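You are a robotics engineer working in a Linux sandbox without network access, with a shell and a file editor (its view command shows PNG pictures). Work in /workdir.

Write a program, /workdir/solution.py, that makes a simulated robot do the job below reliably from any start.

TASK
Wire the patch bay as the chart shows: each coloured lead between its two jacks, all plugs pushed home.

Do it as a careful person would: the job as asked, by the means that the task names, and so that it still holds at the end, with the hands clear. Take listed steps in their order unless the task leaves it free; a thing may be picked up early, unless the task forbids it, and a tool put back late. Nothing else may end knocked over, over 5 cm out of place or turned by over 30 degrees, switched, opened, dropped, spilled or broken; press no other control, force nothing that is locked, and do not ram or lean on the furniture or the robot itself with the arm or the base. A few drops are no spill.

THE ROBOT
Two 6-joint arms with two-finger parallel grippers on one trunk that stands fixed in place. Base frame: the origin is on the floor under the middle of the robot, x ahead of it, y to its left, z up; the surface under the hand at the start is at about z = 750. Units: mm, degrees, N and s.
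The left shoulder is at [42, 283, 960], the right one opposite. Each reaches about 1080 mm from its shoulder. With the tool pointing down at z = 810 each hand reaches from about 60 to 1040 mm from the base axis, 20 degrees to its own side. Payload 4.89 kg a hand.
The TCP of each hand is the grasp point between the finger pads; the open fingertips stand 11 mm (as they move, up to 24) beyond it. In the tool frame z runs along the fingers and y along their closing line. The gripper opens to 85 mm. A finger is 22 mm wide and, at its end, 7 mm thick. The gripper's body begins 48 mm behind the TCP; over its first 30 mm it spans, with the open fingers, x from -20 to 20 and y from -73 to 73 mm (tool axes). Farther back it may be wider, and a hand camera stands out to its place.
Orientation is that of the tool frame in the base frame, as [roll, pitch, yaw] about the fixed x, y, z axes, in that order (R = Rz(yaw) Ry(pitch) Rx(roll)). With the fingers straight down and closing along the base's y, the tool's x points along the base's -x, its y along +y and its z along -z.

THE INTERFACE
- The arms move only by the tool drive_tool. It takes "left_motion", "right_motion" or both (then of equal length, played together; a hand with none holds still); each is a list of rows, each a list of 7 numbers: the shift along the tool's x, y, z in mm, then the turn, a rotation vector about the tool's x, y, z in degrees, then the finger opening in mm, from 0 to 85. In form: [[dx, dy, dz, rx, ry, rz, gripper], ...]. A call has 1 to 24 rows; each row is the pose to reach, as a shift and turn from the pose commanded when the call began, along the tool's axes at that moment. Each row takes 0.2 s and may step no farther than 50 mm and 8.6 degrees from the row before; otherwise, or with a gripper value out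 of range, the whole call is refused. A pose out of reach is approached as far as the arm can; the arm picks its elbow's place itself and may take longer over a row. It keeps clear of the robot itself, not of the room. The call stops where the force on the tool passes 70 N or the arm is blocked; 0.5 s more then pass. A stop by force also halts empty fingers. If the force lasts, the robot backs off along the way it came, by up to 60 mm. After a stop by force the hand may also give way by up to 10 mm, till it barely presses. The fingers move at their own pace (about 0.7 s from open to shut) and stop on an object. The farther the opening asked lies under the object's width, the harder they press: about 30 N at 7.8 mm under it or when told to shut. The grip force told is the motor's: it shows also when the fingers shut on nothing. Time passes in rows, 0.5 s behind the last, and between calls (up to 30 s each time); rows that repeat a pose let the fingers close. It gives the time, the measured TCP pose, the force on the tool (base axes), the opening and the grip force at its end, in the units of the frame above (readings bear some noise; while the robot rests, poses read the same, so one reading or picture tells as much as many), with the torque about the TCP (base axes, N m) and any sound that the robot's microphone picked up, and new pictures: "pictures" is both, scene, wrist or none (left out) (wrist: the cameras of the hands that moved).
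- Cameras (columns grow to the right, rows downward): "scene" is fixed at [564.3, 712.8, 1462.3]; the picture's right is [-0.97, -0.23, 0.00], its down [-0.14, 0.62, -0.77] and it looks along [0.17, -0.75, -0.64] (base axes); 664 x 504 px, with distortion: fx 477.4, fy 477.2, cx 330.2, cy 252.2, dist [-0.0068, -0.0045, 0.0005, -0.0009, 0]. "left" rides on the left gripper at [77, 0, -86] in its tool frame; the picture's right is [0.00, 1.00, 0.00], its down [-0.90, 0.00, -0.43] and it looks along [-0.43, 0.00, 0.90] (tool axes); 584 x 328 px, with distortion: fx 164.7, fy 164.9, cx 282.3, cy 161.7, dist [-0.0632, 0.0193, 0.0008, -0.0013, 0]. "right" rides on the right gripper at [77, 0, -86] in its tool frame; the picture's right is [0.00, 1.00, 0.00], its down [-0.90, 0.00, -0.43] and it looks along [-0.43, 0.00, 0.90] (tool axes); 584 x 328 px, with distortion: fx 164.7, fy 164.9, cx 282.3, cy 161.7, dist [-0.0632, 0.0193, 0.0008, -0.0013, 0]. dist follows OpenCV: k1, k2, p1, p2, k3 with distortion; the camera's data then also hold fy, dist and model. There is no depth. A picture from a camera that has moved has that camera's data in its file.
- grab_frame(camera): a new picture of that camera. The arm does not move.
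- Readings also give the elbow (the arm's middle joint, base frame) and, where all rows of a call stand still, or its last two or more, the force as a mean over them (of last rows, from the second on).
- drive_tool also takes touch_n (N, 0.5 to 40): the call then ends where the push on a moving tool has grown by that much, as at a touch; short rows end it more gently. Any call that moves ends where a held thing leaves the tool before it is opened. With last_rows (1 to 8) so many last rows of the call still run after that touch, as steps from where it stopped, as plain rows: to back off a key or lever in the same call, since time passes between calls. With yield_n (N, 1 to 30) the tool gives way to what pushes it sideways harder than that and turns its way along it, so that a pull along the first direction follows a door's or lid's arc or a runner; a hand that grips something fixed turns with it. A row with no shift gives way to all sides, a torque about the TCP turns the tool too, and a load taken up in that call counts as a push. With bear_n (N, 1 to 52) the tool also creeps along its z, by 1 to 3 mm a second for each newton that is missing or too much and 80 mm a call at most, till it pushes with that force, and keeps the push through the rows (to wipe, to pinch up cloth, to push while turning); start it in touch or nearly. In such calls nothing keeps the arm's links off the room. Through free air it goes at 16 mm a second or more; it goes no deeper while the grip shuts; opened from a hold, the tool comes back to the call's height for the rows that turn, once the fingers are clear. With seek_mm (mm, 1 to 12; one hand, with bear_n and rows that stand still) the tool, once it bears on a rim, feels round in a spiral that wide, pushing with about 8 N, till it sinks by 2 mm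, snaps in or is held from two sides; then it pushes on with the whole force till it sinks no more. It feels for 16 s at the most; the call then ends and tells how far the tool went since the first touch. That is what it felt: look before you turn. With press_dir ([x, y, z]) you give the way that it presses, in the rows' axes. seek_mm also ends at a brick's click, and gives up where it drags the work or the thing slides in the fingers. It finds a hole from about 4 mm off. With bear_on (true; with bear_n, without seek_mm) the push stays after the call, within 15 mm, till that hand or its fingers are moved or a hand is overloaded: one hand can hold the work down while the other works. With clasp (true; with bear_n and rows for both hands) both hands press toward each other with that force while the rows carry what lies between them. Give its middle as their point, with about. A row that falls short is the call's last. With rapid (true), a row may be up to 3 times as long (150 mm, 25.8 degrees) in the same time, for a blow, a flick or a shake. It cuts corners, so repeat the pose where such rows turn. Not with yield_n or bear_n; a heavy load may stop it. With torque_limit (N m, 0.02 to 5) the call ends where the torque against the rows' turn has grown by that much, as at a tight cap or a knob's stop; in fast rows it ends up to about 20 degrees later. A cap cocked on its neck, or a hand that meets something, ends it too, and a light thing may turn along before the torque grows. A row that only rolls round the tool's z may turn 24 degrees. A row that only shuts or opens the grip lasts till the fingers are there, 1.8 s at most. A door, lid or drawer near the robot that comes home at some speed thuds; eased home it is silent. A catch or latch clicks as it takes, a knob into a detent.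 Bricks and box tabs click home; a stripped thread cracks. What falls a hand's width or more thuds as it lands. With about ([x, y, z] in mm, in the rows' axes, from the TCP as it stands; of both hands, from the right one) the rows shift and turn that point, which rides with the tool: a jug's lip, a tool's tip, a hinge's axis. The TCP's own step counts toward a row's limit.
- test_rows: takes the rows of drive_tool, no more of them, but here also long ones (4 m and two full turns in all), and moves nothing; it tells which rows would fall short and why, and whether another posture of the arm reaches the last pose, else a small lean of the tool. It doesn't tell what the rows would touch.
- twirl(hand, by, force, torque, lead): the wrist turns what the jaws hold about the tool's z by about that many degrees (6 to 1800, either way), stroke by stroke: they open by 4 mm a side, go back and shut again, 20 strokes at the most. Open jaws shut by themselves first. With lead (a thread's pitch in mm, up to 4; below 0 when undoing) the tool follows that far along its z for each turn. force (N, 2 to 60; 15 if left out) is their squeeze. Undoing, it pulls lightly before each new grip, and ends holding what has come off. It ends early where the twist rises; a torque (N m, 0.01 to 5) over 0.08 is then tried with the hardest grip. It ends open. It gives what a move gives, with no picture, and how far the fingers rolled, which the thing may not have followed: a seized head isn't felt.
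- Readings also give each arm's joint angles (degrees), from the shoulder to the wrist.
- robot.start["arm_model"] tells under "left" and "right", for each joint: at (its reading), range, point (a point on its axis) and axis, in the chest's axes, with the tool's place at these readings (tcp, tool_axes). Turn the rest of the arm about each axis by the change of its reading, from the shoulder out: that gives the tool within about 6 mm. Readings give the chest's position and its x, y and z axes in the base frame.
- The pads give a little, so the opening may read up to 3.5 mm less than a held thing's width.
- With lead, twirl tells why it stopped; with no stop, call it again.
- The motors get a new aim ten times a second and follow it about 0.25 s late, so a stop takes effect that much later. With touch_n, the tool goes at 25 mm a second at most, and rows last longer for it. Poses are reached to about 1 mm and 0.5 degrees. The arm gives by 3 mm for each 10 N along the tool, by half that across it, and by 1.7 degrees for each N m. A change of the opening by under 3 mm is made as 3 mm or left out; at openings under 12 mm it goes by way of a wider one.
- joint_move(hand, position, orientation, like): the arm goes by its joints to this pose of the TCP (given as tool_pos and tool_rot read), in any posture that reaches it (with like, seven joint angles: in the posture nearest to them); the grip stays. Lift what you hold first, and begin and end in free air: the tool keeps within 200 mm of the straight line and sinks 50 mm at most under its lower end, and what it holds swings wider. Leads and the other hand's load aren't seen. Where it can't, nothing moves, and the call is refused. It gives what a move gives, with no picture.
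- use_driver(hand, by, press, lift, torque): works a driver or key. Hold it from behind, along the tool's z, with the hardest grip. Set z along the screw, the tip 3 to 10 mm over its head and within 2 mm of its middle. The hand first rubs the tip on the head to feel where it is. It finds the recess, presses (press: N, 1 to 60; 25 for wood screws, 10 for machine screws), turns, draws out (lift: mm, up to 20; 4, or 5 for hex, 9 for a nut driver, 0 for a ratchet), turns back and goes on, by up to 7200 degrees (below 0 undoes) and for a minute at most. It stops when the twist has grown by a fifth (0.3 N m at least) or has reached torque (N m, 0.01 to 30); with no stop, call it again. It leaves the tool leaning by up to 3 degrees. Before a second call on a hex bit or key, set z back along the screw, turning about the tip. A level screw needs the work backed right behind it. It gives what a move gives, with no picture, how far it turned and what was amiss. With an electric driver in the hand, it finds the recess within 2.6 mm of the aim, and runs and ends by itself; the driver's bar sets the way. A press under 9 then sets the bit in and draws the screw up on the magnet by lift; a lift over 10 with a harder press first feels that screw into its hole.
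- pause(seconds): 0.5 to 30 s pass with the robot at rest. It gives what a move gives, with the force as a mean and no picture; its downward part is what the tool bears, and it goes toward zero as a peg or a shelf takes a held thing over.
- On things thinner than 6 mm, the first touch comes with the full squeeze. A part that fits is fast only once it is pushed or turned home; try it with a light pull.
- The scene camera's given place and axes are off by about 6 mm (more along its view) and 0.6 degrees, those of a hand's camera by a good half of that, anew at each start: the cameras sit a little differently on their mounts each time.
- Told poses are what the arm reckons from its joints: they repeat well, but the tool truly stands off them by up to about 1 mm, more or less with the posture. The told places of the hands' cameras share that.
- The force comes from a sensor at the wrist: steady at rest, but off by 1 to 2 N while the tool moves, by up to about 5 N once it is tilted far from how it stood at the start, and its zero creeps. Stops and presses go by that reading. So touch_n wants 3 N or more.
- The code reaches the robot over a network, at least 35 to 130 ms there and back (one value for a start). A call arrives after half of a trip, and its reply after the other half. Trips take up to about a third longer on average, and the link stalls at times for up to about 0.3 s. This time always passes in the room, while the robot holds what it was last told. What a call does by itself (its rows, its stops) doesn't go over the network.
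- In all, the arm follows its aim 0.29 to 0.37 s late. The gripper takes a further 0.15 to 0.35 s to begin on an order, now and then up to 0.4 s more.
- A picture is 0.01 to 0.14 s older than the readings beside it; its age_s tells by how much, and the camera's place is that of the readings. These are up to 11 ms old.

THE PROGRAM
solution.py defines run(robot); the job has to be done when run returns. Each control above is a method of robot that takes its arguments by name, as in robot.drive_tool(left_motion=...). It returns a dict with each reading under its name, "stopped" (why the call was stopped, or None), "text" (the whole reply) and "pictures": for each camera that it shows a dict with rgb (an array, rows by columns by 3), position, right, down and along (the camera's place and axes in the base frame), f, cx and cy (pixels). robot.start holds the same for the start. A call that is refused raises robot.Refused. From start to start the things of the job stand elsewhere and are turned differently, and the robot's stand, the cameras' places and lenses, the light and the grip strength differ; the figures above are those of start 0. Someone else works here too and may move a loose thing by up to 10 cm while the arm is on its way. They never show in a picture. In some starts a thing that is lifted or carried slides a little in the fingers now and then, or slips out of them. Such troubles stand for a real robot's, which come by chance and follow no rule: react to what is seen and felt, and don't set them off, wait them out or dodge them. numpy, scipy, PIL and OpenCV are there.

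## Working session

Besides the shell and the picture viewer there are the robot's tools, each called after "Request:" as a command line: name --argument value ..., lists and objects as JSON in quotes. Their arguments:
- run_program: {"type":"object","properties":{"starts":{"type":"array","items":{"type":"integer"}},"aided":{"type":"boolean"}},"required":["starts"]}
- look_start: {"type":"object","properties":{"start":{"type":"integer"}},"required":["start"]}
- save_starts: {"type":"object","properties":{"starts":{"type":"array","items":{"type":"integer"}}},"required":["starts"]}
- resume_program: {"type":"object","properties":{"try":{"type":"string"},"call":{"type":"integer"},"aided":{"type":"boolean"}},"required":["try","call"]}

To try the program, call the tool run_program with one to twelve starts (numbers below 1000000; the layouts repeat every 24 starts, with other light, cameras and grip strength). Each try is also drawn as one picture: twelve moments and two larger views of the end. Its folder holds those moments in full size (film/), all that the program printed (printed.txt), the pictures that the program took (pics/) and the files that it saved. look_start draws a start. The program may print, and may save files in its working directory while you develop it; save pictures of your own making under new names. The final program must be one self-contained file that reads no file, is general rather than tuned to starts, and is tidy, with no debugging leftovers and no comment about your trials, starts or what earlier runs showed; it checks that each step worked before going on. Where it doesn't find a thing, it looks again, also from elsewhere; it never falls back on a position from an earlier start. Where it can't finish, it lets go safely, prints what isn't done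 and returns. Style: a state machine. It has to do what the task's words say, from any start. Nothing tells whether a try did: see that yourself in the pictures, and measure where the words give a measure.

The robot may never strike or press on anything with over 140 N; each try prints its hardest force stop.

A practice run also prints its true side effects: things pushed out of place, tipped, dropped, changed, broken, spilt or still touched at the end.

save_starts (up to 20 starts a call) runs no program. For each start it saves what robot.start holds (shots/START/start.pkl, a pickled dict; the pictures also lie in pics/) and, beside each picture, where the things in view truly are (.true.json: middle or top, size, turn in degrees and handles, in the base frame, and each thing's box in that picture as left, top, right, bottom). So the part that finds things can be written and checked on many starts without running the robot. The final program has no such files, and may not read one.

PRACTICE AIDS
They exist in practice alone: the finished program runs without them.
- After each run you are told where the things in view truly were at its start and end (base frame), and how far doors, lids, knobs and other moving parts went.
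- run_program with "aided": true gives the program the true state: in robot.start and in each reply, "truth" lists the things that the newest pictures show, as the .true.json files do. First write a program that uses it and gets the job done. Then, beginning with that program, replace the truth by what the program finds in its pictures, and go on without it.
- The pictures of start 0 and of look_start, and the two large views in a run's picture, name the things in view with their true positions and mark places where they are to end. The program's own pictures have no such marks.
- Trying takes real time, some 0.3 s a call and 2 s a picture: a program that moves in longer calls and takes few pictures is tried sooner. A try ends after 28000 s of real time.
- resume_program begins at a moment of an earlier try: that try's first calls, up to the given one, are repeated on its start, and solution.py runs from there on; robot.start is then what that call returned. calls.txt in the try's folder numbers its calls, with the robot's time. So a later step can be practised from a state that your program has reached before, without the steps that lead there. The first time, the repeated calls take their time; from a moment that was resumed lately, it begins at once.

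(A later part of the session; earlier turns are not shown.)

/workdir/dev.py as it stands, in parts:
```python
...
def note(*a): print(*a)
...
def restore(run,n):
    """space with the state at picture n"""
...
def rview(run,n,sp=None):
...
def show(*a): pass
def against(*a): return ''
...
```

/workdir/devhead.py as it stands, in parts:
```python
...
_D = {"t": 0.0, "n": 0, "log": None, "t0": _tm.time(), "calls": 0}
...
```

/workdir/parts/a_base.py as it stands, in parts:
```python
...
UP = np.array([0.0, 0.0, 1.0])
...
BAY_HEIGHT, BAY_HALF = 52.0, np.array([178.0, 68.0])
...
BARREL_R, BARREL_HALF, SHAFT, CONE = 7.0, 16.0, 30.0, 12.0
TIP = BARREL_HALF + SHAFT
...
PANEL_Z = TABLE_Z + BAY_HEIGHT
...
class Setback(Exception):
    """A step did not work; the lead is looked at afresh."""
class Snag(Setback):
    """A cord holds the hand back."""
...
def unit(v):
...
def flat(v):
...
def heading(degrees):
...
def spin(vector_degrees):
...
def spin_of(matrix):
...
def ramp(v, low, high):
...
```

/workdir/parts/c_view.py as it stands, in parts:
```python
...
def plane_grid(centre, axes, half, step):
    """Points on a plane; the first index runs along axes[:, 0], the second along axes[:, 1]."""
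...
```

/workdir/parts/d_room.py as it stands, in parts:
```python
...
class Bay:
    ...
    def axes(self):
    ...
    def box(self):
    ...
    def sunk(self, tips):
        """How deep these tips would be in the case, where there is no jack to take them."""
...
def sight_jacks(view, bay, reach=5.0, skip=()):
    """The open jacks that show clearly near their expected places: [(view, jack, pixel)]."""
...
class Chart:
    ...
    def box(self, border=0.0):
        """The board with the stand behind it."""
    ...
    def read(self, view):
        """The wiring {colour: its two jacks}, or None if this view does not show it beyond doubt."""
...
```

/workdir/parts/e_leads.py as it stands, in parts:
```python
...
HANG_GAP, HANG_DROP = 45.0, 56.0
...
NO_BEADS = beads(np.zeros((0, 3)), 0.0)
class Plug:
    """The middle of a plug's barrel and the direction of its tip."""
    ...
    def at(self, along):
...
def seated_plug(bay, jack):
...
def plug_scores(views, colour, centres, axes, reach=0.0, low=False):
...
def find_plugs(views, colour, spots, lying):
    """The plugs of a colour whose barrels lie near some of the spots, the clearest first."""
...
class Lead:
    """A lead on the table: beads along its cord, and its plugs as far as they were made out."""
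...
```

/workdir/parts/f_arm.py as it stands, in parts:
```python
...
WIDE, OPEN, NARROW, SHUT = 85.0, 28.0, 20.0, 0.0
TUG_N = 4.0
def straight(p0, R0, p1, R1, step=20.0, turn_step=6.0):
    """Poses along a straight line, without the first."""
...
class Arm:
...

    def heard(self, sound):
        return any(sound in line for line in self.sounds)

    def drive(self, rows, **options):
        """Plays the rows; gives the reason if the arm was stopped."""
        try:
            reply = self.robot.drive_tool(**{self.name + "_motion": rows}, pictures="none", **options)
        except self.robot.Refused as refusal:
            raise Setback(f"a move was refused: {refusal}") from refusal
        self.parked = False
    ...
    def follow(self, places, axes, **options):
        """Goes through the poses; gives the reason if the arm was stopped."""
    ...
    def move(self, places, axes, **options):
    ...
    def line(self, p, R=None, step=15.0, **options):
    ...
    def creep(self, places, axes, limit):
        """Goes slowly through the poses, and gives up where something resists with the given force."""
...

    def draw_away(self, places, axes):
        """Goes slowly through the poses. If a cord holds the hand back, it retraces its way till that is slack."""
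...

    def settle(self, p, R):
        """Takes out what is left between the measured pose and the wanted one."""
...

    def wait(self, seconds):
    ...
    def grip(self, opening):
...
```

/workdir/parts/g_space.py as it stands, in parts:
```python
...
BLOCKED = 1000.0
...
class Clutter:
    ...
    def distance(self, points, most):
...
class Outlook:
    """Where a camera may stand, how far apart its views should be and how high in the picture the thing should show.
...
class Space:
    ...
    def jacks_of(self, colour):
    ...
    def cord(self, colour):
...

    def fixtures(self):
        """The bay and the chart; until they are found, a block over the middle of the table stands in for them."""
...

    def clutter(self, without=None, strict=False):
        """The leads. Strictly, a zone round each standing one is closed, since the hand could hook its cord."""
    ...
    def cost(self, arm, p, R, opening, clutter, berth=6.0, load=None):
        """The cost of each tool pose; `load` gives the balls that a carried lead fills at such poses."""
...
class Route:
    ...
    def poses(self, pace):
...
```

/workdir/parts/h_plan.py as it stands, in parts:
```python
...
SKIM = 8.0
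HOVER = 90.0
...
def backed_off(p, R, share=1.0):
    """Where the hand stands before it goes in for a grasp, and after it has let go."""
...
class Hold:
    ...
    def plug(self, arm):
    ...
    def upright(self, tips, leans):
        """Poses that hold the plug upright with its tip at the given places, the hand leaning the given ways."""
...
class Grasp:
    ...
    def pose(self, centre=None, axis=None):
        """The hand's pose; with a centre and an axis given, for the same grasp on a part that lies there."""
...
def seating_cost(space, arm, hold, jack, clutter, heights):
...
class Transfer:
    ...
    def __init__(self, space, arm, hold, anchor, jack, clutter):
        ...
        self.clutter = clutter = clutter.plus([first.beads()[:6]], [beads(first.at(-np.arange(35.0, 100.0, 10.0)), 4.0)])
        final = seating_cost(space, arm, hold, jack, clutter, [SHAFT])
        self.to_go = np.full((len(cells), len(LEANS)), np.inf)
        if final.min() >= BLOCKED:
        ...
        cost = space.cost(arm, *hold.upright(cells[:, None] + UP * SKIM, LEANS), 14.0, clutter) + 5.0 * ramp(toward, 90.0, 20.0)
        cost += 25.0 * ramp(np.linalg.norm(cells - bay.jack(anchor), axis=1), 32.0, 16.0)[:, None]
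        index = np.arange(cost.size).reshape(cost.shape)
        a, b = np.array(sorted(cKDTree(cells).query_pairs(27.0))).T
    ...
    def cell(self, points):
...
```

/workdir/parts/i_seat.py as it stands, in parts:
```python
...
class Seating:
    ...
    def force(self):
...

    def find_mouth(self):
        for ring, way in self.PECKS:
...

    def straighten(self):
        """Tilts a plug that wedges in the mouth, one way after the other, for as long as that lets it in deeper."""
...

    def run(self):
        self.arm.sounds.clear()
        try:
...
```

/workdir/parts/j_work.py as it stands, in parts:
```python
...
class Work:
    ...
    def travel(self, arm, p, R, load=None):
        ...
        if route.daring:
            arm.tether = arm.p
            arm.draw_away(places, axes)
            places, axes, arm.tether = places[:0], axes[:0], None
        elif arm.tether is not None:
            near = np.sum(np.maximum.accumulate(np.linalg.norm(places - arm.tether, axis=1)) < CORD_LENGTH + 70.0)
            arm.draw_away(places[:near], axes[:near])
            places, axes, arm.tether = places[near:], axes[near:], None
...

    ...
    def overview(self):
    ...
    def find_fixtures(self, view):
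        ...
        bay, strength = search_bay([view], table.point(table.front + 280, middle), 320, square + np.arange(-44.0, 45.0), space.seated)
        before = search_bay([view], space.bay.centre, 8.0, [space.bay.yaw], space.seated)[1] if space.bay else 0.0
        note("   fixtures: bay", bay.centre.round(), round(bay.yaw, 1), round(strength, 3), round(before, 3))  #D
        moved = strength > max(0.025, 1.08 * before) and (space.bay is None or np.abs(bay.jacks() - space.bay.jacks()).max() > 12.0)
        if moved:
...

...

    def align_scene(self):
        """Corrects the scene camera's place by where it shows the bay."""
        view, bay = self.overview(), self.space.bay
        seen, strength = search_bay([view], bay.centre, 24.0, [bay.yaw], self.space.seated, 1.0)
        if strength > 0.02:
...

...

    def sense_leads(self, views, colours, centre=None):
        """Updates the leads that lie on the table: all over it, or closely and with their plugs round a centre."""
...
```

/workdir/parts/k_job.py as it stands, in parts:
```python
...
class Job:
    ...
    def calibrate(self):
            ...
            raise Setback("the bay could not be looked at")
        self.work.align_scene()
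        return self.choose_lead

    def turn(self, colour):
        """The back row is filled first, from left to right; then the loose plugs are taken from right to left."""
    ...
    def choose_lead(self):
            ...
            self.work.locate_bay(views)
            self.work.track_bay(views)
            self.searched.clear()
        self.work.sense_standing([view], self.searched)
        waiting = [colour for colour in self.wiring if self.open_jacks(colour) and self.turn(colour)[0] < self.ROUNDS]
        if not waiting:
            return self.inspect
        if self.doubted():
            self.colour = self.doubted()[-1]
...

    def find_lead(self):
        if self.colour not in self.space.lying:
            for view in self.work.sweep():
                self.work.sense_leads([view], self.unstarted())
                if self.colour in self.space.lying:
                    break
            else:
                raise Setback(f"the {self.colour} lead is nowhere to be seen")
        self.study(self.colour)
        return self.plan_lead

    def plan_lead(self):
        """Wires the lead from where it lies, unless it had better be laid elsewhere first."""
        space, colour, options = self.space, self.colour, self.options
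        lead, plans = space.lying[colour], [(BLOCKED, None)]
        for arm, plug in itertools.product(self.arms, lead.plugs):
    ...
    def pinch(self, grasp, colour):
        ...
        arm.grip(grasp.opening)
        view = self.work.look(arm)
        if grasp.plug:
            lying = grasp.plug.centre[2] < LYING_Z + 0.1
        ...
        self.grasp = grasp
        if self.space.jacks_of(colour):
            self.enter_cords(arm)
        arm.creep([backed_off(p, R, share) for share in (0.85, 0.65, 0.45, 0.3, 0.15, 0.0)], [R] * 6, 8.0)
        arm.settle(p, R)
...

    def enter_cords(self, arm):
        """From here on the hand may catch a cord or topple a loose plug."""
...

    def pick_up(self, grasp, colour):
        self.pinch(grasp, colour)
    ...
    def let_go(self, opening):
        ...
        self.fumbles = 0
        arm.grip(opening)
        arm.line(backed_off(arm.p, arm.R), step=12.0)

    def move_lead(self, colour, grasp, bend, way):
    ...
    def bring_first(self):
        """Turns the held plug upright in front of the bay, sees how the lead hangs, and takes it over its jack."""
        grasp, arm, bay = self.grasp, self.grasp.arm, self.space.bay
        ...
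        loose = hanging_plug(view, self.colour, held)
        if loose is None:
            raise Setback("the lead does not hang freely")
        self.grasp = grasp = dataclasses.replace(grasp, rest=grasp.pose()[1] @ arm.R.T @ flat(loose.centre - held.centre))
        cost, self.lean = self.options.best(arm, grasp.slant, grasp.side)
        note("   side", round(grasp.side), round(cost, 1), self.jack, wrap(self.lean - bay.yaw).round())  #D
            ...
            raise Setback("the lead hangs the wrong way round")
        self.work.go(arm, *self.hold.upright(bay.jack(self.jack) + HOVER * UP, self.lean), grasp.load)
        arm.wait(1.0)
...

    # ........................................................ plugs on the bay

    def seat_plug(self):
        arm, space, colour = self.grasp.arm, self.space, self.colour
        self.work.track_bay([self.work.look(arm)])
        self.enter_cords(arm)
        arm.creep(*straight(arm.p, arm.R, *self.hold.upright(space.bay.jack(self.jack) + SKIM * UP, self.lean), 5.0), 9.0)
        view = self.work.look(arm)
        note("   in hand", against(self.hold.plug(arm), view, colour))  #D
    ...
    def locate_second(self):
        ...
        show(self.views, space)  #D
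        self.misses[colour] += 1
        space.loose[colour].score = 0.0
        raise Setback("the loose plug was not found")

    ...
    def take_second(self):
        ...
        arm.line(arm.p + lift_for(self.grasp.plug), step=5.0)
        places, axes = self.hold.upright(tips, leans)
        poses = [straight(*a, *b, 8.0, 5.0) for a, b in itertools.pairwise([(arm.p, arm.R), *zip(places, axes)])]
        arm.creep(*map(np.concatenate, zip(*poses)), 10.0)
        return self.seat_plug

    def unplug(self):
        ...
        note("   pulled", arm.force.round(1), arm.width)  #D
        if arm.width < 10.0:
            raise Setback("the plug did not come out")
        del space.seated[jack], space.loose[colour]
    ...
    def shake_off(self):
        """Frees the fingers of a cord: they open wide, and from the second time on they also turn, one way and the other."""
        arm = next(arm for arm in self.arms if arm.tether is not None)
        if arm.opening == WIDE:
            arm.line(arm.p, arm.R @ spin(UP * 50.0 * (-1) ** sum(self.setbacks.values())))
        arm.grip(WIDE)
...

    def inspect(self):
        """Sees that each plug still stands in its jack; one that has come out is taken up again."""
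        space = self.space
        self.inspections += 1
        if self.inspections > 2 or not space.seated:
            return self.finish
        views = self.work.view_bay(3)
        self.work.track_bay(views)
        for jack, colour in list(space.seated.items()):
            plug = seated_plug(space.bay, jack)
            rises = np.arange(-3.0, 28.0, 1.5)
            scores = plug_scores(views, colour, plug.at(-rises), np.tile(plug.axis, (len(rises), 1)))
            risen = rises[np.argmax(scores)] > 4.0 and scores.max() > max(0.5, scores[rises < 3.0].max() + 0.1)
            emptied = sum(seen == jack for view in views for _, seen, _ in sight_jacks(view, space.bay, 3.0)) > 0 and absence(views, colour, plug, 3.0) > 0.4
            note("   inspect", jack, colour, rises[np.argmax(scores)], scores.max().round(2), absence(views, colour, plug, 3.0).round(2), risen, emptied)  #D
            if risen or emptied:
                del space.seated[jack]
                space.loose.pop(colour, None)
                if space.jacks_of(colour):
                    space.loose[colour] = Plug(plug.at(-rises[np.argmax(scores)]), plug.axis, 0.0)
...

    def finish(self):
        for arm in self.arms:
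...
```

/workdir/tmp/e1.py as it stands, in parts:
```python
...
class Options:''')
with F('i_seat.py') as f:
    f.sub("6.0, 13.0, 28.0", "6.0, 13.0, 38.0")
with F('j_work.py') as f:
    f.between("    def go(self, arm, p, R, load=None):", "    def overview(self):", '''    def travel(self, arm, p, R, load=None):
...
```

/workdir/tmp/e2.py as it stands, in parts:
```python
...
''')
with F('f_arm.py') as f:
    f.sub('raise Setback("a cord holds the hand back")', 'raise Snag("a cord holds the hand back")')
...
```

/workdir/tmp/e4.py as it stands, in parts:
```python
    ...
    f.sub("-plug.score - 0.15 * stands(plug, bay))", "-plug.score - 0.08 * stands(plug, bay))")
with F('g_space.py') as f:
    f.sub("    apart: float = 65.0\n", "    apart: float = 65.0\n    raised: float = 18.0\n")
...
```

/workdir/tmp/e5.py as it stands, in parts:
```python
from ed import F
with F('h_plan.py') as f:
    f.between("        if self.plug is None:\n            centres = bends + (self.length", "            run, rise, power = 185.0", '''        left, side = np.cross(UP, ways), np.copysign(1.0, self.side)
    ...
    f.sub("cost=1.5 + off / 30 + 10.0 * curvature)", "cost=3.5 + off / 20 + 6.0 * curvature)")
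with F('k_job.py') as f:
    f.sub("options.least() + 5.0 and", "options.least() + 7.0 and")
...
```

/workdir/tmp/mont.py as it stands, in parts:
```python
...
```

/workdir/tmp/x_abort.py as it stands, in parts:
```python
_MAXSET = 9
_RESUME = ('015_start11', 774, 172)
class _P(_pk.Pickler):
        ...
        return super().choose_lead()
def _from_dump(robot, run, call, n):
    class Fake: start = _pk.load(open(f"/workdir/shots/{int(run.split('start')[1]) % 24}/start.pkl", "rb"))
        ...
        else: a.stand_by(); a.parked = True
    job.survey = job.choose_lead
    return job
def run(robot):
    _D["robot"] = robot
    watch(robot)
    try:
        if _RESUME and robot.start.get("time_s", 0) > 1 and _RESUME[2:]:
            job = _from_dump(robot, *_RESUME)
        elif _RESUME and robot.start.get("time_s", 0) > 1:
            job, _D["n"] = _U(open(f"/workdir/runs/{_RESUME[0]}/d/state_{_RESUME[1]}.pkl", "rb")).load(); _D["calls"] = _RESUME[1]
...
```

View /workdir/tmp/v.png

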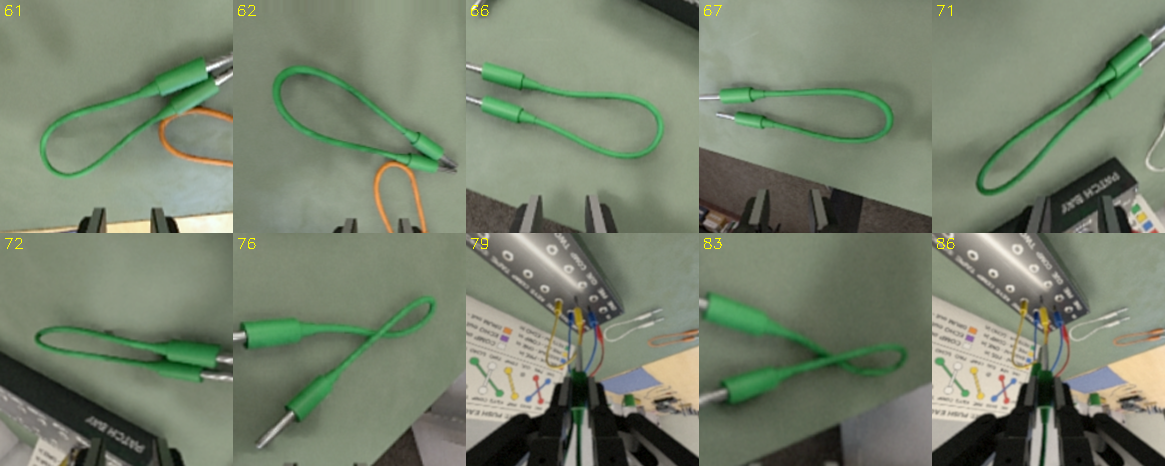

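```bash
cd /workdir && ls runs/016_start13/d/state_* | tr '\n' ' ' | sed 's#runs/016_start13/d/##g'; python3 - <<'EOF'
s=open('tmp/x_abort.py').read()
import re
a=s.index('def _from_dump'); b=s.index('def run(robot)')
s=s[:a]+s[b:]
s=s.replace('''        if _RESUME and robot.start.get("time_s", 0) > 1 and _RESUME[2:]:
            job = _from_dump(robot, *_RESUME)
        elif _RESUME''','''        if _RESUME''')
s=s.replace("_RESUME = ('015_start11', 774, 172)","_RESUME = None")
s=s.replace('''            job.survey = job.choose_lead
''','''            job.survey = job.choose_lead
            for k, v in vars(_D.get("fresh", object)).items():
                if not k.startswith("_") and not hasattr(job, k): setattr(job, k, v)
''')
open('tmp/x_abort.py','w').write(s)
EOF
cat > tmp/x_slide.py <<'EOF'
_RESUME = ('016_start13', 326)
class Job(Job):
    def move_lead(self, colour, grasp, bend, way):
        self.pinch(grasp, colour); arm = grasp.arm; p0 = arm.p + 2 * UP; f0 = arm.force; R = arm.R
        ax = unit(flat(grasp.plug.axis)); note("axis", ax.round(2), "chart", self.space.chart.axes[:, 2].round(2))
        for k in range(1, 30):
            arm.line(p0 + 5.0 * k * ax, R, step=3.0); note("slide", 5 * k, (arm.force - f0).round(1), arm.width)
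            if k % 6 == 0: self.work.look(arm)
            if np.linalg.norm(arm.force - f0) > 25: break
        self.work.look(arm); self.work.look()
        return None
EOF
cat build.py | head -20
```

```text
state_158.pkl state_169.pkl state_236.pkl state_246.pkl state_315.pkl state_325.pkl state_34.pkl state_348.pkl state_358.pkl state_361.pkl state_364.pkl state_369.pkl state_374.pkl state_80.pkl state_90.pkl import glob,sys,re
parts=[open(f).read() for f in sorted(glob.glob('/workdir/parts/*.py'))]
text=''.join(parts)
if 'final' in sys.argv:
    text=''.join(l for l in text.splitlines(True) if not l.rstrip().endswith('#D'))
else:
    text+=open('/workdir/devhead.py').read()
    for extra in sys.argv[1:]: text+='\n'+open(extra).read()
compile(text,'solution.py','exec')
open('/workdir/solution.py','w').write(text); print(len(text.splitlines()),'lines')
```

```bash
cd /workdir && sed -i 's/326/325/' tmp/x_slide.py && python3 build.py tmp/x_abort.py tmp/x_slide.py
```

```text
2678 lines
```

Request:
resume_program --try "016_start13" --call 325 --aided true

```text
start 13: the program ran to its end; ended at 750 s after 47 calls; force stops 0; side effects: white patch a is still touched; white patch b is still touched; picture: runs/017_start13/film.png
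truly, at the start (base frame, mm): red lead middle [680.0, 76.0, 762.0]; red plug middle [675.0, 169.0, 757.0], turned 171.0 degrees; red plug middle [715.0, 163.0, 757.0], turned 171.0 degrees; blue lead middle [732.0, -495.0, 758.0]; blue plug middle [829.0, -499.0, 762.0], turned 70.0 degrees; blue plug middle [801.0, -566.0, 760.0], turned 43.0 degrees; yellow lead middle [843.0, -509.0, 755.0]; yellow plug middle [925.0, -463.0, 757.0], turned -66.0 degrees; yellow plug middle [937.0, -501.0, 757.0], turned -64.0 degrees; green lead middle [932.0, 303.0, 762.0]; green plug middle [840.0, 285.0, 757.0], turned -91.0 degrees; green plug middle [840.0, 325.0, 757.0], turned -91.0 degrees; white lead middle [1019.0, 115.0, 758.0]; white plug middle [931.0, 147.0, 757.0], turned -125.0 degrees; white plug middle [951.0, 181.0, 757.0], turned -94.0 degrees; purple lead middle [797.0, -322.0, 762.0]
truly, at the end (base frame, mm): red lead middle [866.0, 60.0, 910.0]; red plug middle [874.0, 45.0, 809.0], turned 51.0 degrees; red plug middle [837.0, 62.0, 836.0], turned 50.0 degrees; blue lead middle [871.0, 29.0, 909.0]; blue plug middle [882.0, 6.0, 809.0], turned 46.0 degrees; blue plug middle [840.0, 34.0, 834.0], turned 34.0 degrees; yellow lead middle [868.0, -20.0, 914.0]; yellow plug middle [889.0, -33.0, 810.0], turned 73.0 degrees; yellow plug middle [840.0, -13.0, 838.0], turned 64.0 degrees; green lead middle [887.0, -57.0, 910.0]; green plug middle [897.0, -73.0, 809.0], turned 57.0 degrees; green plug middle [858.0, -57.0, 835.0], turned 54.0 degrees; white lead middle [889.0, 193.0, 760.0]; white plug middle [807.0, 221.0, 759.0], turned -130.0 degrees; white plug middle [815.0, 245.0, 757.0], turned -117.0 degrees; purple lead middle [797.0, -322.0,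 762.0]
```

```bash
cd /workdir && grep -E "slide|axis|SETBACK" runs/017_start13/log.txt | cut -d']' -f2- | sed 's/  */ /g; s/ slide//' | tr '\n' ';'; ls runs/017_start13/d | grep png | tr '\n' ' '; python3 tmp/pm.py 2 1 017s13/88 91
```

```text
 axis [-0.85 0.53 0. ] chart [-0.87 -0.03 0.5 ]; 5 [ 1.2 -0.6 -2. ] 13.9; 10 [ 1.2 -0.3 -1.9] 13.9; 15 [ 0.8 -0.8 -1.9] 13.9; 20 [ 1.1 -0.8 -1.6] 13.9; 25 [ 0.7 -1.2 -1.9] 13.9; 30 [ 0.5 -1.4 -1.7] 13.9; 35 [ 0.9 -0.8 -1.4] 13.9; 40 [ 0.7 -1.3 -1.9] 13.9; 45 [ 0.9 -1. -1.7] 13.9; 50 [ 0.8 -1. -1.6] 13.9; 55 [ 1. -1.1 -1.5] 13.9; 60 [ 0.4 -1.4 -1.6] 13.9; 65 [ 0.4 -1.4 -2. ] 13.9; 70 [ 1. -1.5 -1.1] 13.9; 75 [ 0.8 -1.2 -1. ] 13.9; 80 [ 1. -1.4 -1.9] 13.9; 85 [ 0.9 -1.1 -1.5] 13.9; 90 [ 0.9 -0.6 -1.2] 13.9; 95 [ 0.9 -0.6 -1.7] 13.9; 100 [ 1.3 -1. -1.6] 13.9; 105 [ 1.3 -1.6 -1.9] 13.9; 110 [ 0.8 -1. -1.8] 13.9; 115 [ 0.6 -0.9 -1.7] 13.9; 120 [ 0.9 -1.2 -1.5] 13.9; 125 [ 1. -1.1 -1.2] 13.9; 130 [ 0.8 -0.9 -1.5] 13.9; 135 [ 0.6 -1.8 -1.5] 13.9; 140 [ 1.1 -0.7 -1.5] 13.9; 145 [ 0.9 -1.3 -1.6] 13.9;081.png 082.png 083.png 084.png 085.png 086.png 087.png 088.png 089.png 090.png 091.png 
```

View /workdir/tmp/v.png

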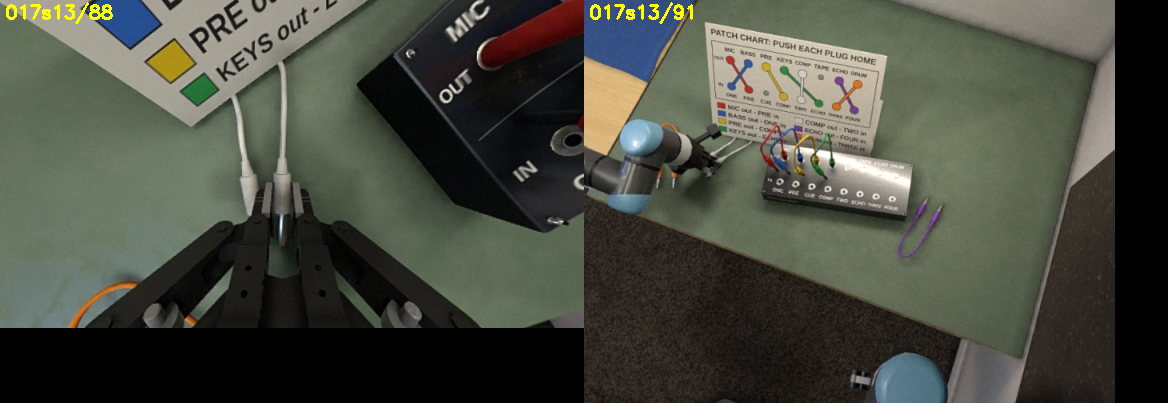

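```bash
cd /workdir && python3 tmp/pm.py 2 1 016s20/281 282 283 280; ./py - <<'EOF'
from dev import *
for run,n,c in (('016_start13',85,'white'),):
    sp=restore(run,n); L=sp.lying[c]; print(len(L.cord),np.sort(sp.chart.box().distance(L.cord[:,:3]))[:4])
sp=restore('016_start20',283)
for n in (281,282,283):
    v=rview('016_start20',n,sp); print([s[1] for s in sight_jacks(v,sp.bay,3.)],[s[1] for s in sight_jacks(v,sp.bay,8.)])
print(grep if 0 else '', sp.bay.centre)
EOF
grep -h "inspect (" runs/016_start1[57]/log.txt | awk '{print $(NF-5),$(NF-4),$(NF-3),$(NF-2)}' | tr '\n' ';'
```

```text
10 [14.13805247 14.64840519 20.49188644 22.29061354]
[(0, 6), (0, 7)] [(0, 1), (0, 2), (0, 3), (0, 5), (0, 6), (0, 7), (1, 2)]
[] [(0, 5), (1, 4)]
[] [(1, 5)]
 [ 756.7418662  -122.31449519  802.        ]
red 1.5 0.77 0.0;blue 3.0 0.72 0.0;yellow 4.5 0.61 0.03;green 3.0 0.75 0.05;white 18.0 0.27 0.0;purple 4.5 0.63 0.12;orange 1.5 0.37 0.07;orange 0.0 0.81 0.0;purple 0.0 0.73 0.0;white 12.0 0.18 0.01;green 3.0 0.81 0.0;yellow 4.5 0.75 0.0;red 3.0 0.89 0.0;blue 3.0 0.87 0.0;red 1.5 0.7 0.05;blue 3.0 0.45 0.02;yellow 1.5 0.68 0.0;green 3.0 0.81 0.0;white 6.0 0.39 0.0;purple 1.5 0.83 0.0;orange 0.0 0.54 0.0;orange 1.5 0.81 0.0;purple 1.5 0.87 0.0;white 18.0 0.21 0.0;green 3.0 0.63 0.1;yellow 3.0 0.85 0.0;blue 3.0 0.68 0.14;red 1.5 0.63 0.1;
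```

View /workdir/tmp/v.png

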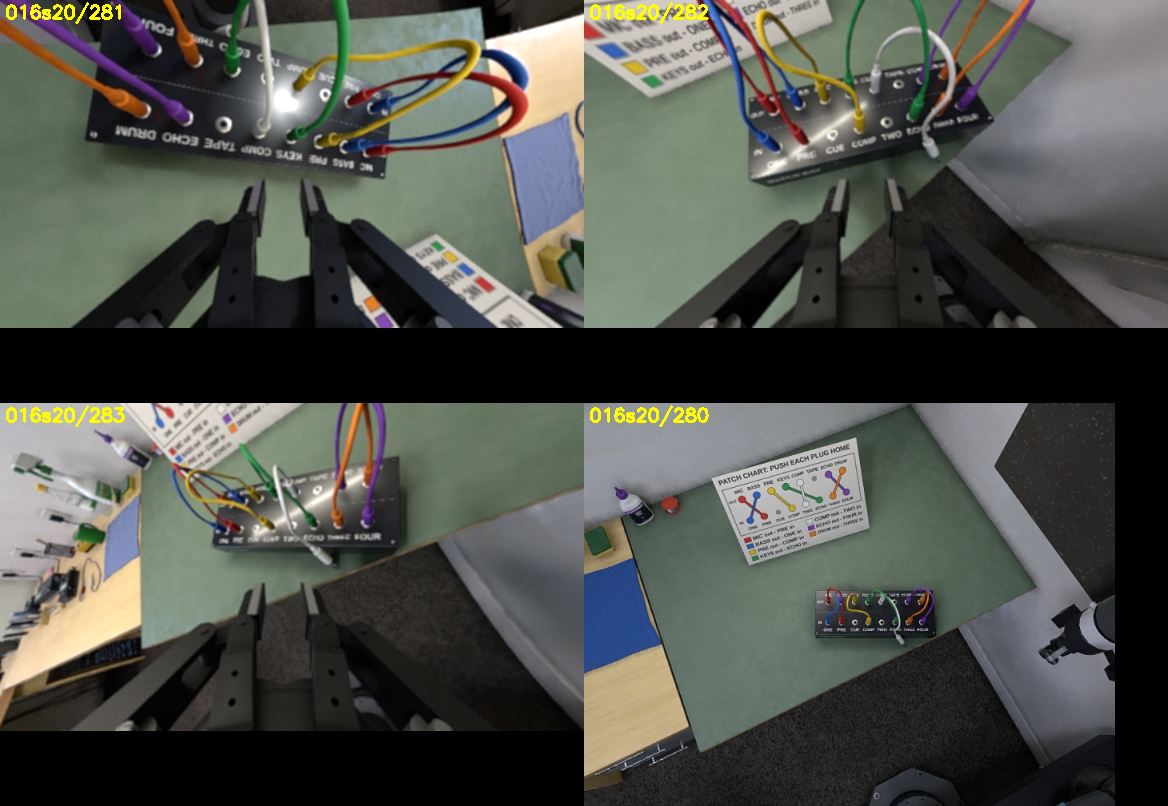

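```bash
cd /workdir/tmp && cat > e6.py <<'EOF'
from ed import F
with F('f_arm.py') as f:
    f.between('    def draw_away(', '    def settle(', '''    def feel_along(self, places, axes, undo=False):
        """Goes slowly through the poses. If a cord holds the hand back, it retraces its way: till that is slack, or all of it."""
        places, axes, reached = np.r_[[self.p], places], np.r_[[self.R], axes], 0
        for _ in range(4):
            stopped = self.follow(places[reached:], axes[reached:], touch_n=TUG_N)
            if not stopped:
                return
            if "force" not in stopped:
                raise Setback(stopped)
            gaps = np.linalg.norm(places - self.p, axis=1) + 2 * np.linalg.norm(spin_of(axes @ self.R.T), axis=1)
            pull, last = self.force, np.argmin(gaps)
            reached = max(last - 4, 0)
            self.move(places[reached:last + 1][::-1], axes[reached:last + 1][::-1])
            note("    tug", stopped[:120], pull.round(1), self.force.round(1), self.p.round(), last)  #D
            if np.linalg.norm(pull - self.force) > 0.5 * TUG_N:
                break
        if undo:
            self.follow(places[reached::-1], axes[reached::-1], touch_n=TUG_N)
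        raise Snag("a cord holds the hand back")

''')
    f.sub('''    def heard(self, sound):
        return any(sound in line for line in self.sounds)
''','''    def heard(self, sound):
        return any(sound in line for line in self.sounds)

    def forget(self, sound):
        """Tells how often a sound was heard since it was last forgotten."""
        count = sum(sound in line for line in self.sounds)
        self.sounds = [line for line in self.sounds if sound not in line]
        return count
''')
with F('i_seat.py') as f:
    f.between('    def find_mouth(self):', '    def straighten(', '''    def peck(self, ring, way, reach):
        """Comes down on a spot near the mouth, from so far above the panel, until the tip touches."""
        p, R = self.hold.upright(self.mouth + 3.4 * ring * heading(self.lean + way) + reach * UP, self.lean)
        self.arm.line(p, R, step=10.0)
        self.arm.settle(p, R)
        self.step(np.zeros(3))
        self.zero = self.arm.force
        self.arm.follow(*straight(p, R, p - (2 * reach + 6.0) * UP, R, 2.0), touch_n=4.5)
        self.press(self.FEEL_N, 4)
        note("     peck", ring, way, round(self.depth, 1))  #D

    def find_mouth(self):
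        """A first touch beside the jack tells how far the plug truly stands out of the fingers."""
        self.peck(2.8, 90, SKIM)
        self.hold.centre -= self.depth * self.hold.axis
        for ring, way in self.PECKS:
            self.step(UP * (3.0 + self.depth + 0.3 * self.force[2]))
            self.peck(ring, way, 4.0)
            if self.depth > self.FOUND:
                return
        raise Setback("the plug does not find its jack")

''')
    f.sub('self.arm.sounds.clear()', 'self.arm.forget("snap")')
with F('h_plan.py') as f:
    f.sub('''        final = seating_cost(space, arm, hold, jack, clutter, [SHAFT])
''','''        crowded = ramp(clutter.distance(cells[:, None] + UP * np.arange(0.0, 40.0, 12.0)[:, None], 20.0).min(1), 13.0, 7.0)
        final = seating_cost(space, arm, hold, jack, clutter, [SHAFT]) + 20.0 * crowded[self.cell(bay.jack(jack))]
''')
    f.sub('''        cost += 25.0 * ramp(np.linalg.norm(cells - bay.jack(anchor), axis=1), 32.0, 16.0)[:, None]
''','''        cost += (25.0 * ramp(np.linalg.norm(cells - bay.jack(anchor), axis=1), 32.0, 16.0) + 10.0 * crowded)[:, None]
''')
with F('j_work.py') as f:
    f.sub('''            arm.draw_away(places, axes)''','''            arm.feel_along(places, axes)''')
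    f.sub('arm.draw_away(places[:near]','arm.feel_along(places[:near]')
    f.sub('space.bay.centre, 8.0, [space.bay.yaw]','space.bay.centre, 4.0, [space.bay.yaw]')
    f.sub('np.abs(bay.jacks() - space.bay.jacks()).max() > 12.0','np.abs(bay.jacks() - space.bay.jacks()).max() > 6.0')
    f.between('    def align_scene(', '        seen, strength', '''    def align_scene(self, view):
        """Corrects the scene camera's place by where its view shows the bay."""
        bay = self.space.bay
''')
    f.sub('''    def sense_leads(self''','''    def sense_fallen(self, colour):
        """Looks for the plugs of a lead that has fallen on the bay; gives the views taken."""
        space, views = self.space, self.view_bay(4)
        spots = plane_grid(space.bay.centre, space.bay.axes, BAY_HALF + 30.0, 4.5).reshape(-1, 1, 3) + UP * np.arange(-20.0, 60.0, 4.5)[:, None]
        plugs = find_plugs(views, colour, spots[space.bay.box().distance(spots) > 4.0], False)
        plugs = [plug for plug in plugs if plug.score > 0.55 and space.bay.sunk(plug.at(TIP)) < 6.0]
        space.lying.pop(colour, None)
        if plugs:
            space.lying[colour] = Lead(NO_BEADS, plugs[:2])
        show(views, space)  #D
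        return views

    def judge_seated(self):
        """How clearly each seated plug shows at its full depth, from 0 to 1."""
        space, scores = self.space, {}
        shifts = np.mgrid[-3:3.1:1.5, -3:3.1:1.5, -1.5:3.1:1.5].reshape(3, -1).T
        for _, jacks in itertools.groupby(sorted(space.seated, key=lambda jack: jack[1]), key=lambda jack: jack[1] // 3):
            plugs, views = {jack: seated_plug(space.bay, jack) for jack in jacks}, []
            for _ in range(4):
                views.append(self.look_at(np.array([plug.centre for plug in plugs.values()]),
                                          Outlook((140.0, 170.0, 210.0, 260.0), (36.0, 46.0, 56.0), 55.0, 27.0), views))
            for jack, plug in plugs.items():
                fits = [plug_scores([view], space.seated[jack], plug.centre + shifts, np.tile(plug.axis, (len(shifts), 1))) for view in views]
                scores[jack] = np.sort(fits, axis=0)[1:].mean(0).max()
        note("   judged", {jack: round(score, 2) for jack, score in scores.items()})  #D
        return scores

    def sense_leads(self''')
with F('k_job.py') as f:
    f.sub('self.work.align_scene()','self.work.align_scene(self.work.overview())')
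    f.sub('''            self.work.track_bay(views)
            self.searched.clear()
''','''            self.work.track_bay(views)
            self.work.align_scene(view)
            self.searched.clear()
''')
    f.sub('''        if not waiting:
            return self.inspect
''','''        if not waiting or any(arm.heard("pop") for arm in self.arms):
            return self.inspect
''')
    f.between('    def find_lead(self):','    def plan_lead(','''    def find_lead(self):
        space, colour, sweep = self.space, self.colour, self.work.sweep()
        while colour not in space.lying and (view := next(sweep, None)):
            self.work.sense_leads([view], self.unstarted())
        if colour in space.lying and space.lying[colour].middle[2] < PANEL_Z - 10.0:
            self.study(colour)
        else:
            self.views = self.work.sense_fallen(colour)
        if colour not in space.lying:
            raise Setback(f"the {colour} lead is nowhere to be seen")
        if space.under_chart(colour):
            raise Setback(f"the {colour} lead is caught under the chart")
        return self.plan_lead

''')
    f.sub('''        if self.space.jacks_of(colour):
            self.enter_cords(arm)
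''','''        arm.tether = arm.p
        if grasp.centre[2] > PANEL_Z - 10.0 or self.space.jacks_of(colour):
            self.searched.clear()
''')
    f.between('    def enter_cords(', '    def pick_up(', '')
    f.sub('''        arm.grip(opening)
        arm.line(backed_off(arm.p, arm.R), step=12.0)
''','''        arm.grip(opening)
        arm.feel_along(*straight(arm.p, arm.R, backed_off(arm.p, arm.R), arm.R, 7.0))
''')
    f.between('''        if loose is None:
            raise Setback("the lead does not''','''        cost, self.lean =''','''        if loose is None and self.setbacks[self.colour] < 2:
            raise Setback("the lead does not hang freely")
        rest = grasp.pose()[1] @ arm.R.T @ flat(loose.centre - held.centre) if loose else np.cross(grasp.inward, grasp.axis)
        self.grasp = grasp = dataclasses.replace(grasp, rest=rest)
''')
    f.between('''        self.work.go(arm, *self.hold.upright(bay.jack(self.jack) + HOVER''','''    # ........................................................ plugs on the bay''','''        above = bay.jack(self.jack) + (0.0 if loose else HANG_GAP * heading(self.lean + grasp.side + 15.0))
        self.work.go(arm, *self.hold.upright(above + HOVER * UP, self.lean), grasp.load)
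        arm.wait(1.0)
        self.work.track_bay([self.work.look(arm)])
        arm.tether = arm.p
        self.searched.clear()
        arm.creep(*straight(arm.p, arm.R, *self.hold.upright(above + SKIM * UP, self.lean), 5.0), 9.0)
        return self.seat_plug

''')
    f.sub('''sees how the lead hangs, and takes it over its jack."""''','''sees how the lead hangs, and lowers it to its jack.

        If the second plug hangs hidden against the held one, it is first set down beside the jack."""''')
    f.between('''        self.work.track_bay([self.work.look(arm)])
        self.enter_cords(arm)''','''        view = self.work.look(arm)
        note("   in hand", against(self.hold''','''        arm.creep(*straight(arm.p, arm.R, *self.hold.upright(space.bay.jack(self.jack) + SKIM * UP, self.lean), 5.0), 9.0)
''')
    f.sub('''        self.enter_cords(arm)
        Seating''','''        Seating''')
    f.sub('''            self.misses[colour] += 1
            raise Setback("the loose plug cannot''','''            self.misses[colour] += 2
            raise Setback("the loose plug cannot''')
    f.sub('''        places, axes = self.hold.upright(tips, leans)
''','''        arm.forget("pop")
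        places, axes = self.hold.upright(tips, leans)
''')
    f.sub('''        arm.creep(*map(np.concatenate, zip(*poses)), 10.0)
''','''        self.misses[colour] += 1
        arm.feel_along(*map(np.concatenate, zip(*poses)), undo=True)
''')
    f.sub('''        if arm.width < 10.0:
            raise Setback("the plug did not come out")''','''        arm.forget("pop")
        if arm.width < 10.0:
            raise Setback("the plug did not come out")''')
    f.between('''        if arm.opening == WIDE:
            arm.line(''','''        return self.choose_lead

    def recover''','''        R = arm.R @ spin(UP * 50.0 * (-1) ** sum(self.setbacks.values()) * (arm.opening == WIDE))
        if self.space.cost(arm, arm.p, R, WIDE, self.space.clutter()) < BLOCKED:
            arm.grip(WIDE)
            arm.follow(*straight(arm.p, arm.R, arm.p, R), touch_n=TUG_N)
        else:
            aside = arm.p + 25.0 * unit(self.space.chance.normal(size=3) + UP)
            arm.follow(*straight(arm.p, arm.R, aside, arm.R, 5.0), touch_n=TUG_N)
''')
    f.sub('''they open wide, and from the second time on they also turn, one way and the other."""''','''they open wide and, the next time, turn; where there is no room, the hand steps aside."""''')
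    f.between('    def inspect(self):','    def finish(','''    def inspect(self):
        """Sees that each plug stands in its jack. One that does not show there is taken up again, as is the least clear after a pop."""
        space, popped = self.space, sum(arm.forget("pop") for arm in self.arms)
        self.inspections += not popped
        if self.inspections > 2:
            return self.finish
        scores = self.work.judge_seated()
        for rank, jack in enumerate(sorted(scores, key=scores.get)):
            if scores[jack] < (0.5 if rank < popped else 0.15):
                colour = space.seated.pop(jack)
                space.loose.pop(colour, None)
                self.standing.discard(colour)
                if space.jacks_of(colour):
                    space.loose[colour] = Plug(space.bay.jack(jack) + TIP * UP, -UP, 0.0)
                    self.standing.add(colour)
                self.searched.clear()
        return self.choose_lead if any(self.open_jacks(colour) for colour in self.wiring) else self.finish

''')
with F('g_space.py') as f:
    f.sub('''    def fixtures(self):''','''    def under_chart(self, colour):
        """Whether a lying lead's cord runs out of sight at the chart's foot."""
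        lead = self.lying[colour]
        return len(lead.plugs) == 2 and 0 < len(lead.cord) < 18 and self.chart.box().distance(lead.cord[:, :3]).min() < 20.0

    def fixtures(self):''')
EOF
python3 e6.py; cd ..; grep -n "enter_cords\|draw_away" parts/*; python3 build.py tmp/x_abort.py; ./py tmp/c4.py 016 | awk '{print $1,$2,$3,$4,$5}' | tr '\n' ';'; grep -h "leaves\|left the" runs/*/log.txt | head -3
```

```text
2722 lines
15 p150 ora 2.4> 2.3;15 p158 pur 6.6> 4.2;15 p168 whi 1.1> 1.2;15 p186 gre 7.6> 5.6;15 p195 yel 7.4> 5.9;15 p204 blu 1000.0> 12.9;15 p208 red 11.6> 7.8;15 p224 red 13.1> 26.2;15 p232 blu 3.0> 3.2;15 p236 blu 3.7> 3.8;17 p170 ora 3.9> 2.1;17 p188 pur 5.3> 3.3;17 p204 whi 1.6> 1.3;17 p212 gre 7.4> 5.0;17 p231 yel 8.2> 10.2;17 p246 yel 0.6> 0.7;17 p254 blu 1.1> 1.3;17 p262 red 8.2> 8.5;19 p147 ora 1.8> 1.9;19 p165 pur 6.8> 6.4;19 p174 whi 47.1> 18.1;19 p178 gre 1.8> 1.9;19 p187 gre 5.8> 5.8;19 p200 gre 1.2> 1.3;19 p208 whi 5.3> 1.3;19 p227 yel 1000.0> 99.6;start19 p231 yellow 1000.0 none;start19 p236 yellow 1000.0 none;19 p256 yel 2.3> 3.0;19 p264 blu 1000.0> 31.7;19 p268 blu 1000.0> 62.8;19 p272 blu 21.2> 41.4;19 p276 blu 1000.0> 63.1;20 p174 ora 10.5> 22.2;20 p182 pur 4.2> 2.6;20 p208 whi 10.6> 8.7;20 p227 gre 8.3> 4.1;20 p251 gre 13.3> 16.0;20 p259 yel 6.2> 5.5;20 p267 blu 1.9> 2.0;20 p275 red 2.5> 2.6;
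```

```bash
cd /workdir && ls && wc -l parts/* && ls tmp | head -100 && cat build.py
```

```text
__pycache__
bak
build.py
dev.py
devhead.py
exp.py
kin.py
lib0.py
parts
pics
py
runs
shots
solution.py
start0
tmp
   206 parts/a_base.py
    82 parts/b_hand.py
   161 parts/c_view.py
   230 parts/d_room.py
   333 parts/e_leads.py
   144 parts/f_arm.py
   330 parts/g_space.py
   368 parts/h_plan.py
    99 parts/i_seat.py
   218 parts/j_work.py
   461 parts/k_job.py
  2632 total
__pycache__
a1.py
a2.py
a3.py
a4.py
a5.py
b1.py
b2.py
b3.py
b4.py
b5.py
b6.py
b7.py
b8.py
b9.py
c1.py
c2.py
c3.py
c4.py
c5.py
c6.py
c7.py
cr.py
crossings.txt
e1.py
e2.py
e3.py
e4.py
e5.py
e6.py
ed.py
lg
lg2
m0.png
m1.png
m2.png
m3.png
mont.py
o1.txt
o2.txt
p.py
pm.py
rod.py
sb
sl
t1.py
t2.py
t3.py
t4.py
t5.py
t6.py
t7.py
t_seq.py
ts.py
v.png
v.py
v1.png
x_abort.py
x_flip.py
x_hang.py
x_slide.py
import glob,sys,re
parts=[open(f).read() for f in sorted(glob.glob('/workdir/parts/*.py'))]
text=''.join(parts)
if 'final' in sys.argv:
    text=''.join(l for l in text.splitlines(True) if not l.rstrip().endswith('#D'))
else:
    text+=open('/workdir/devhead.py').read()
    for extra in sys.argv[1:]: text+='\n'+open(extra).read()
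compile(text,'solution.py','exec')
open('/workdir/solution.py','w').write(text); print(len(text.splitlines()),'lines')
```

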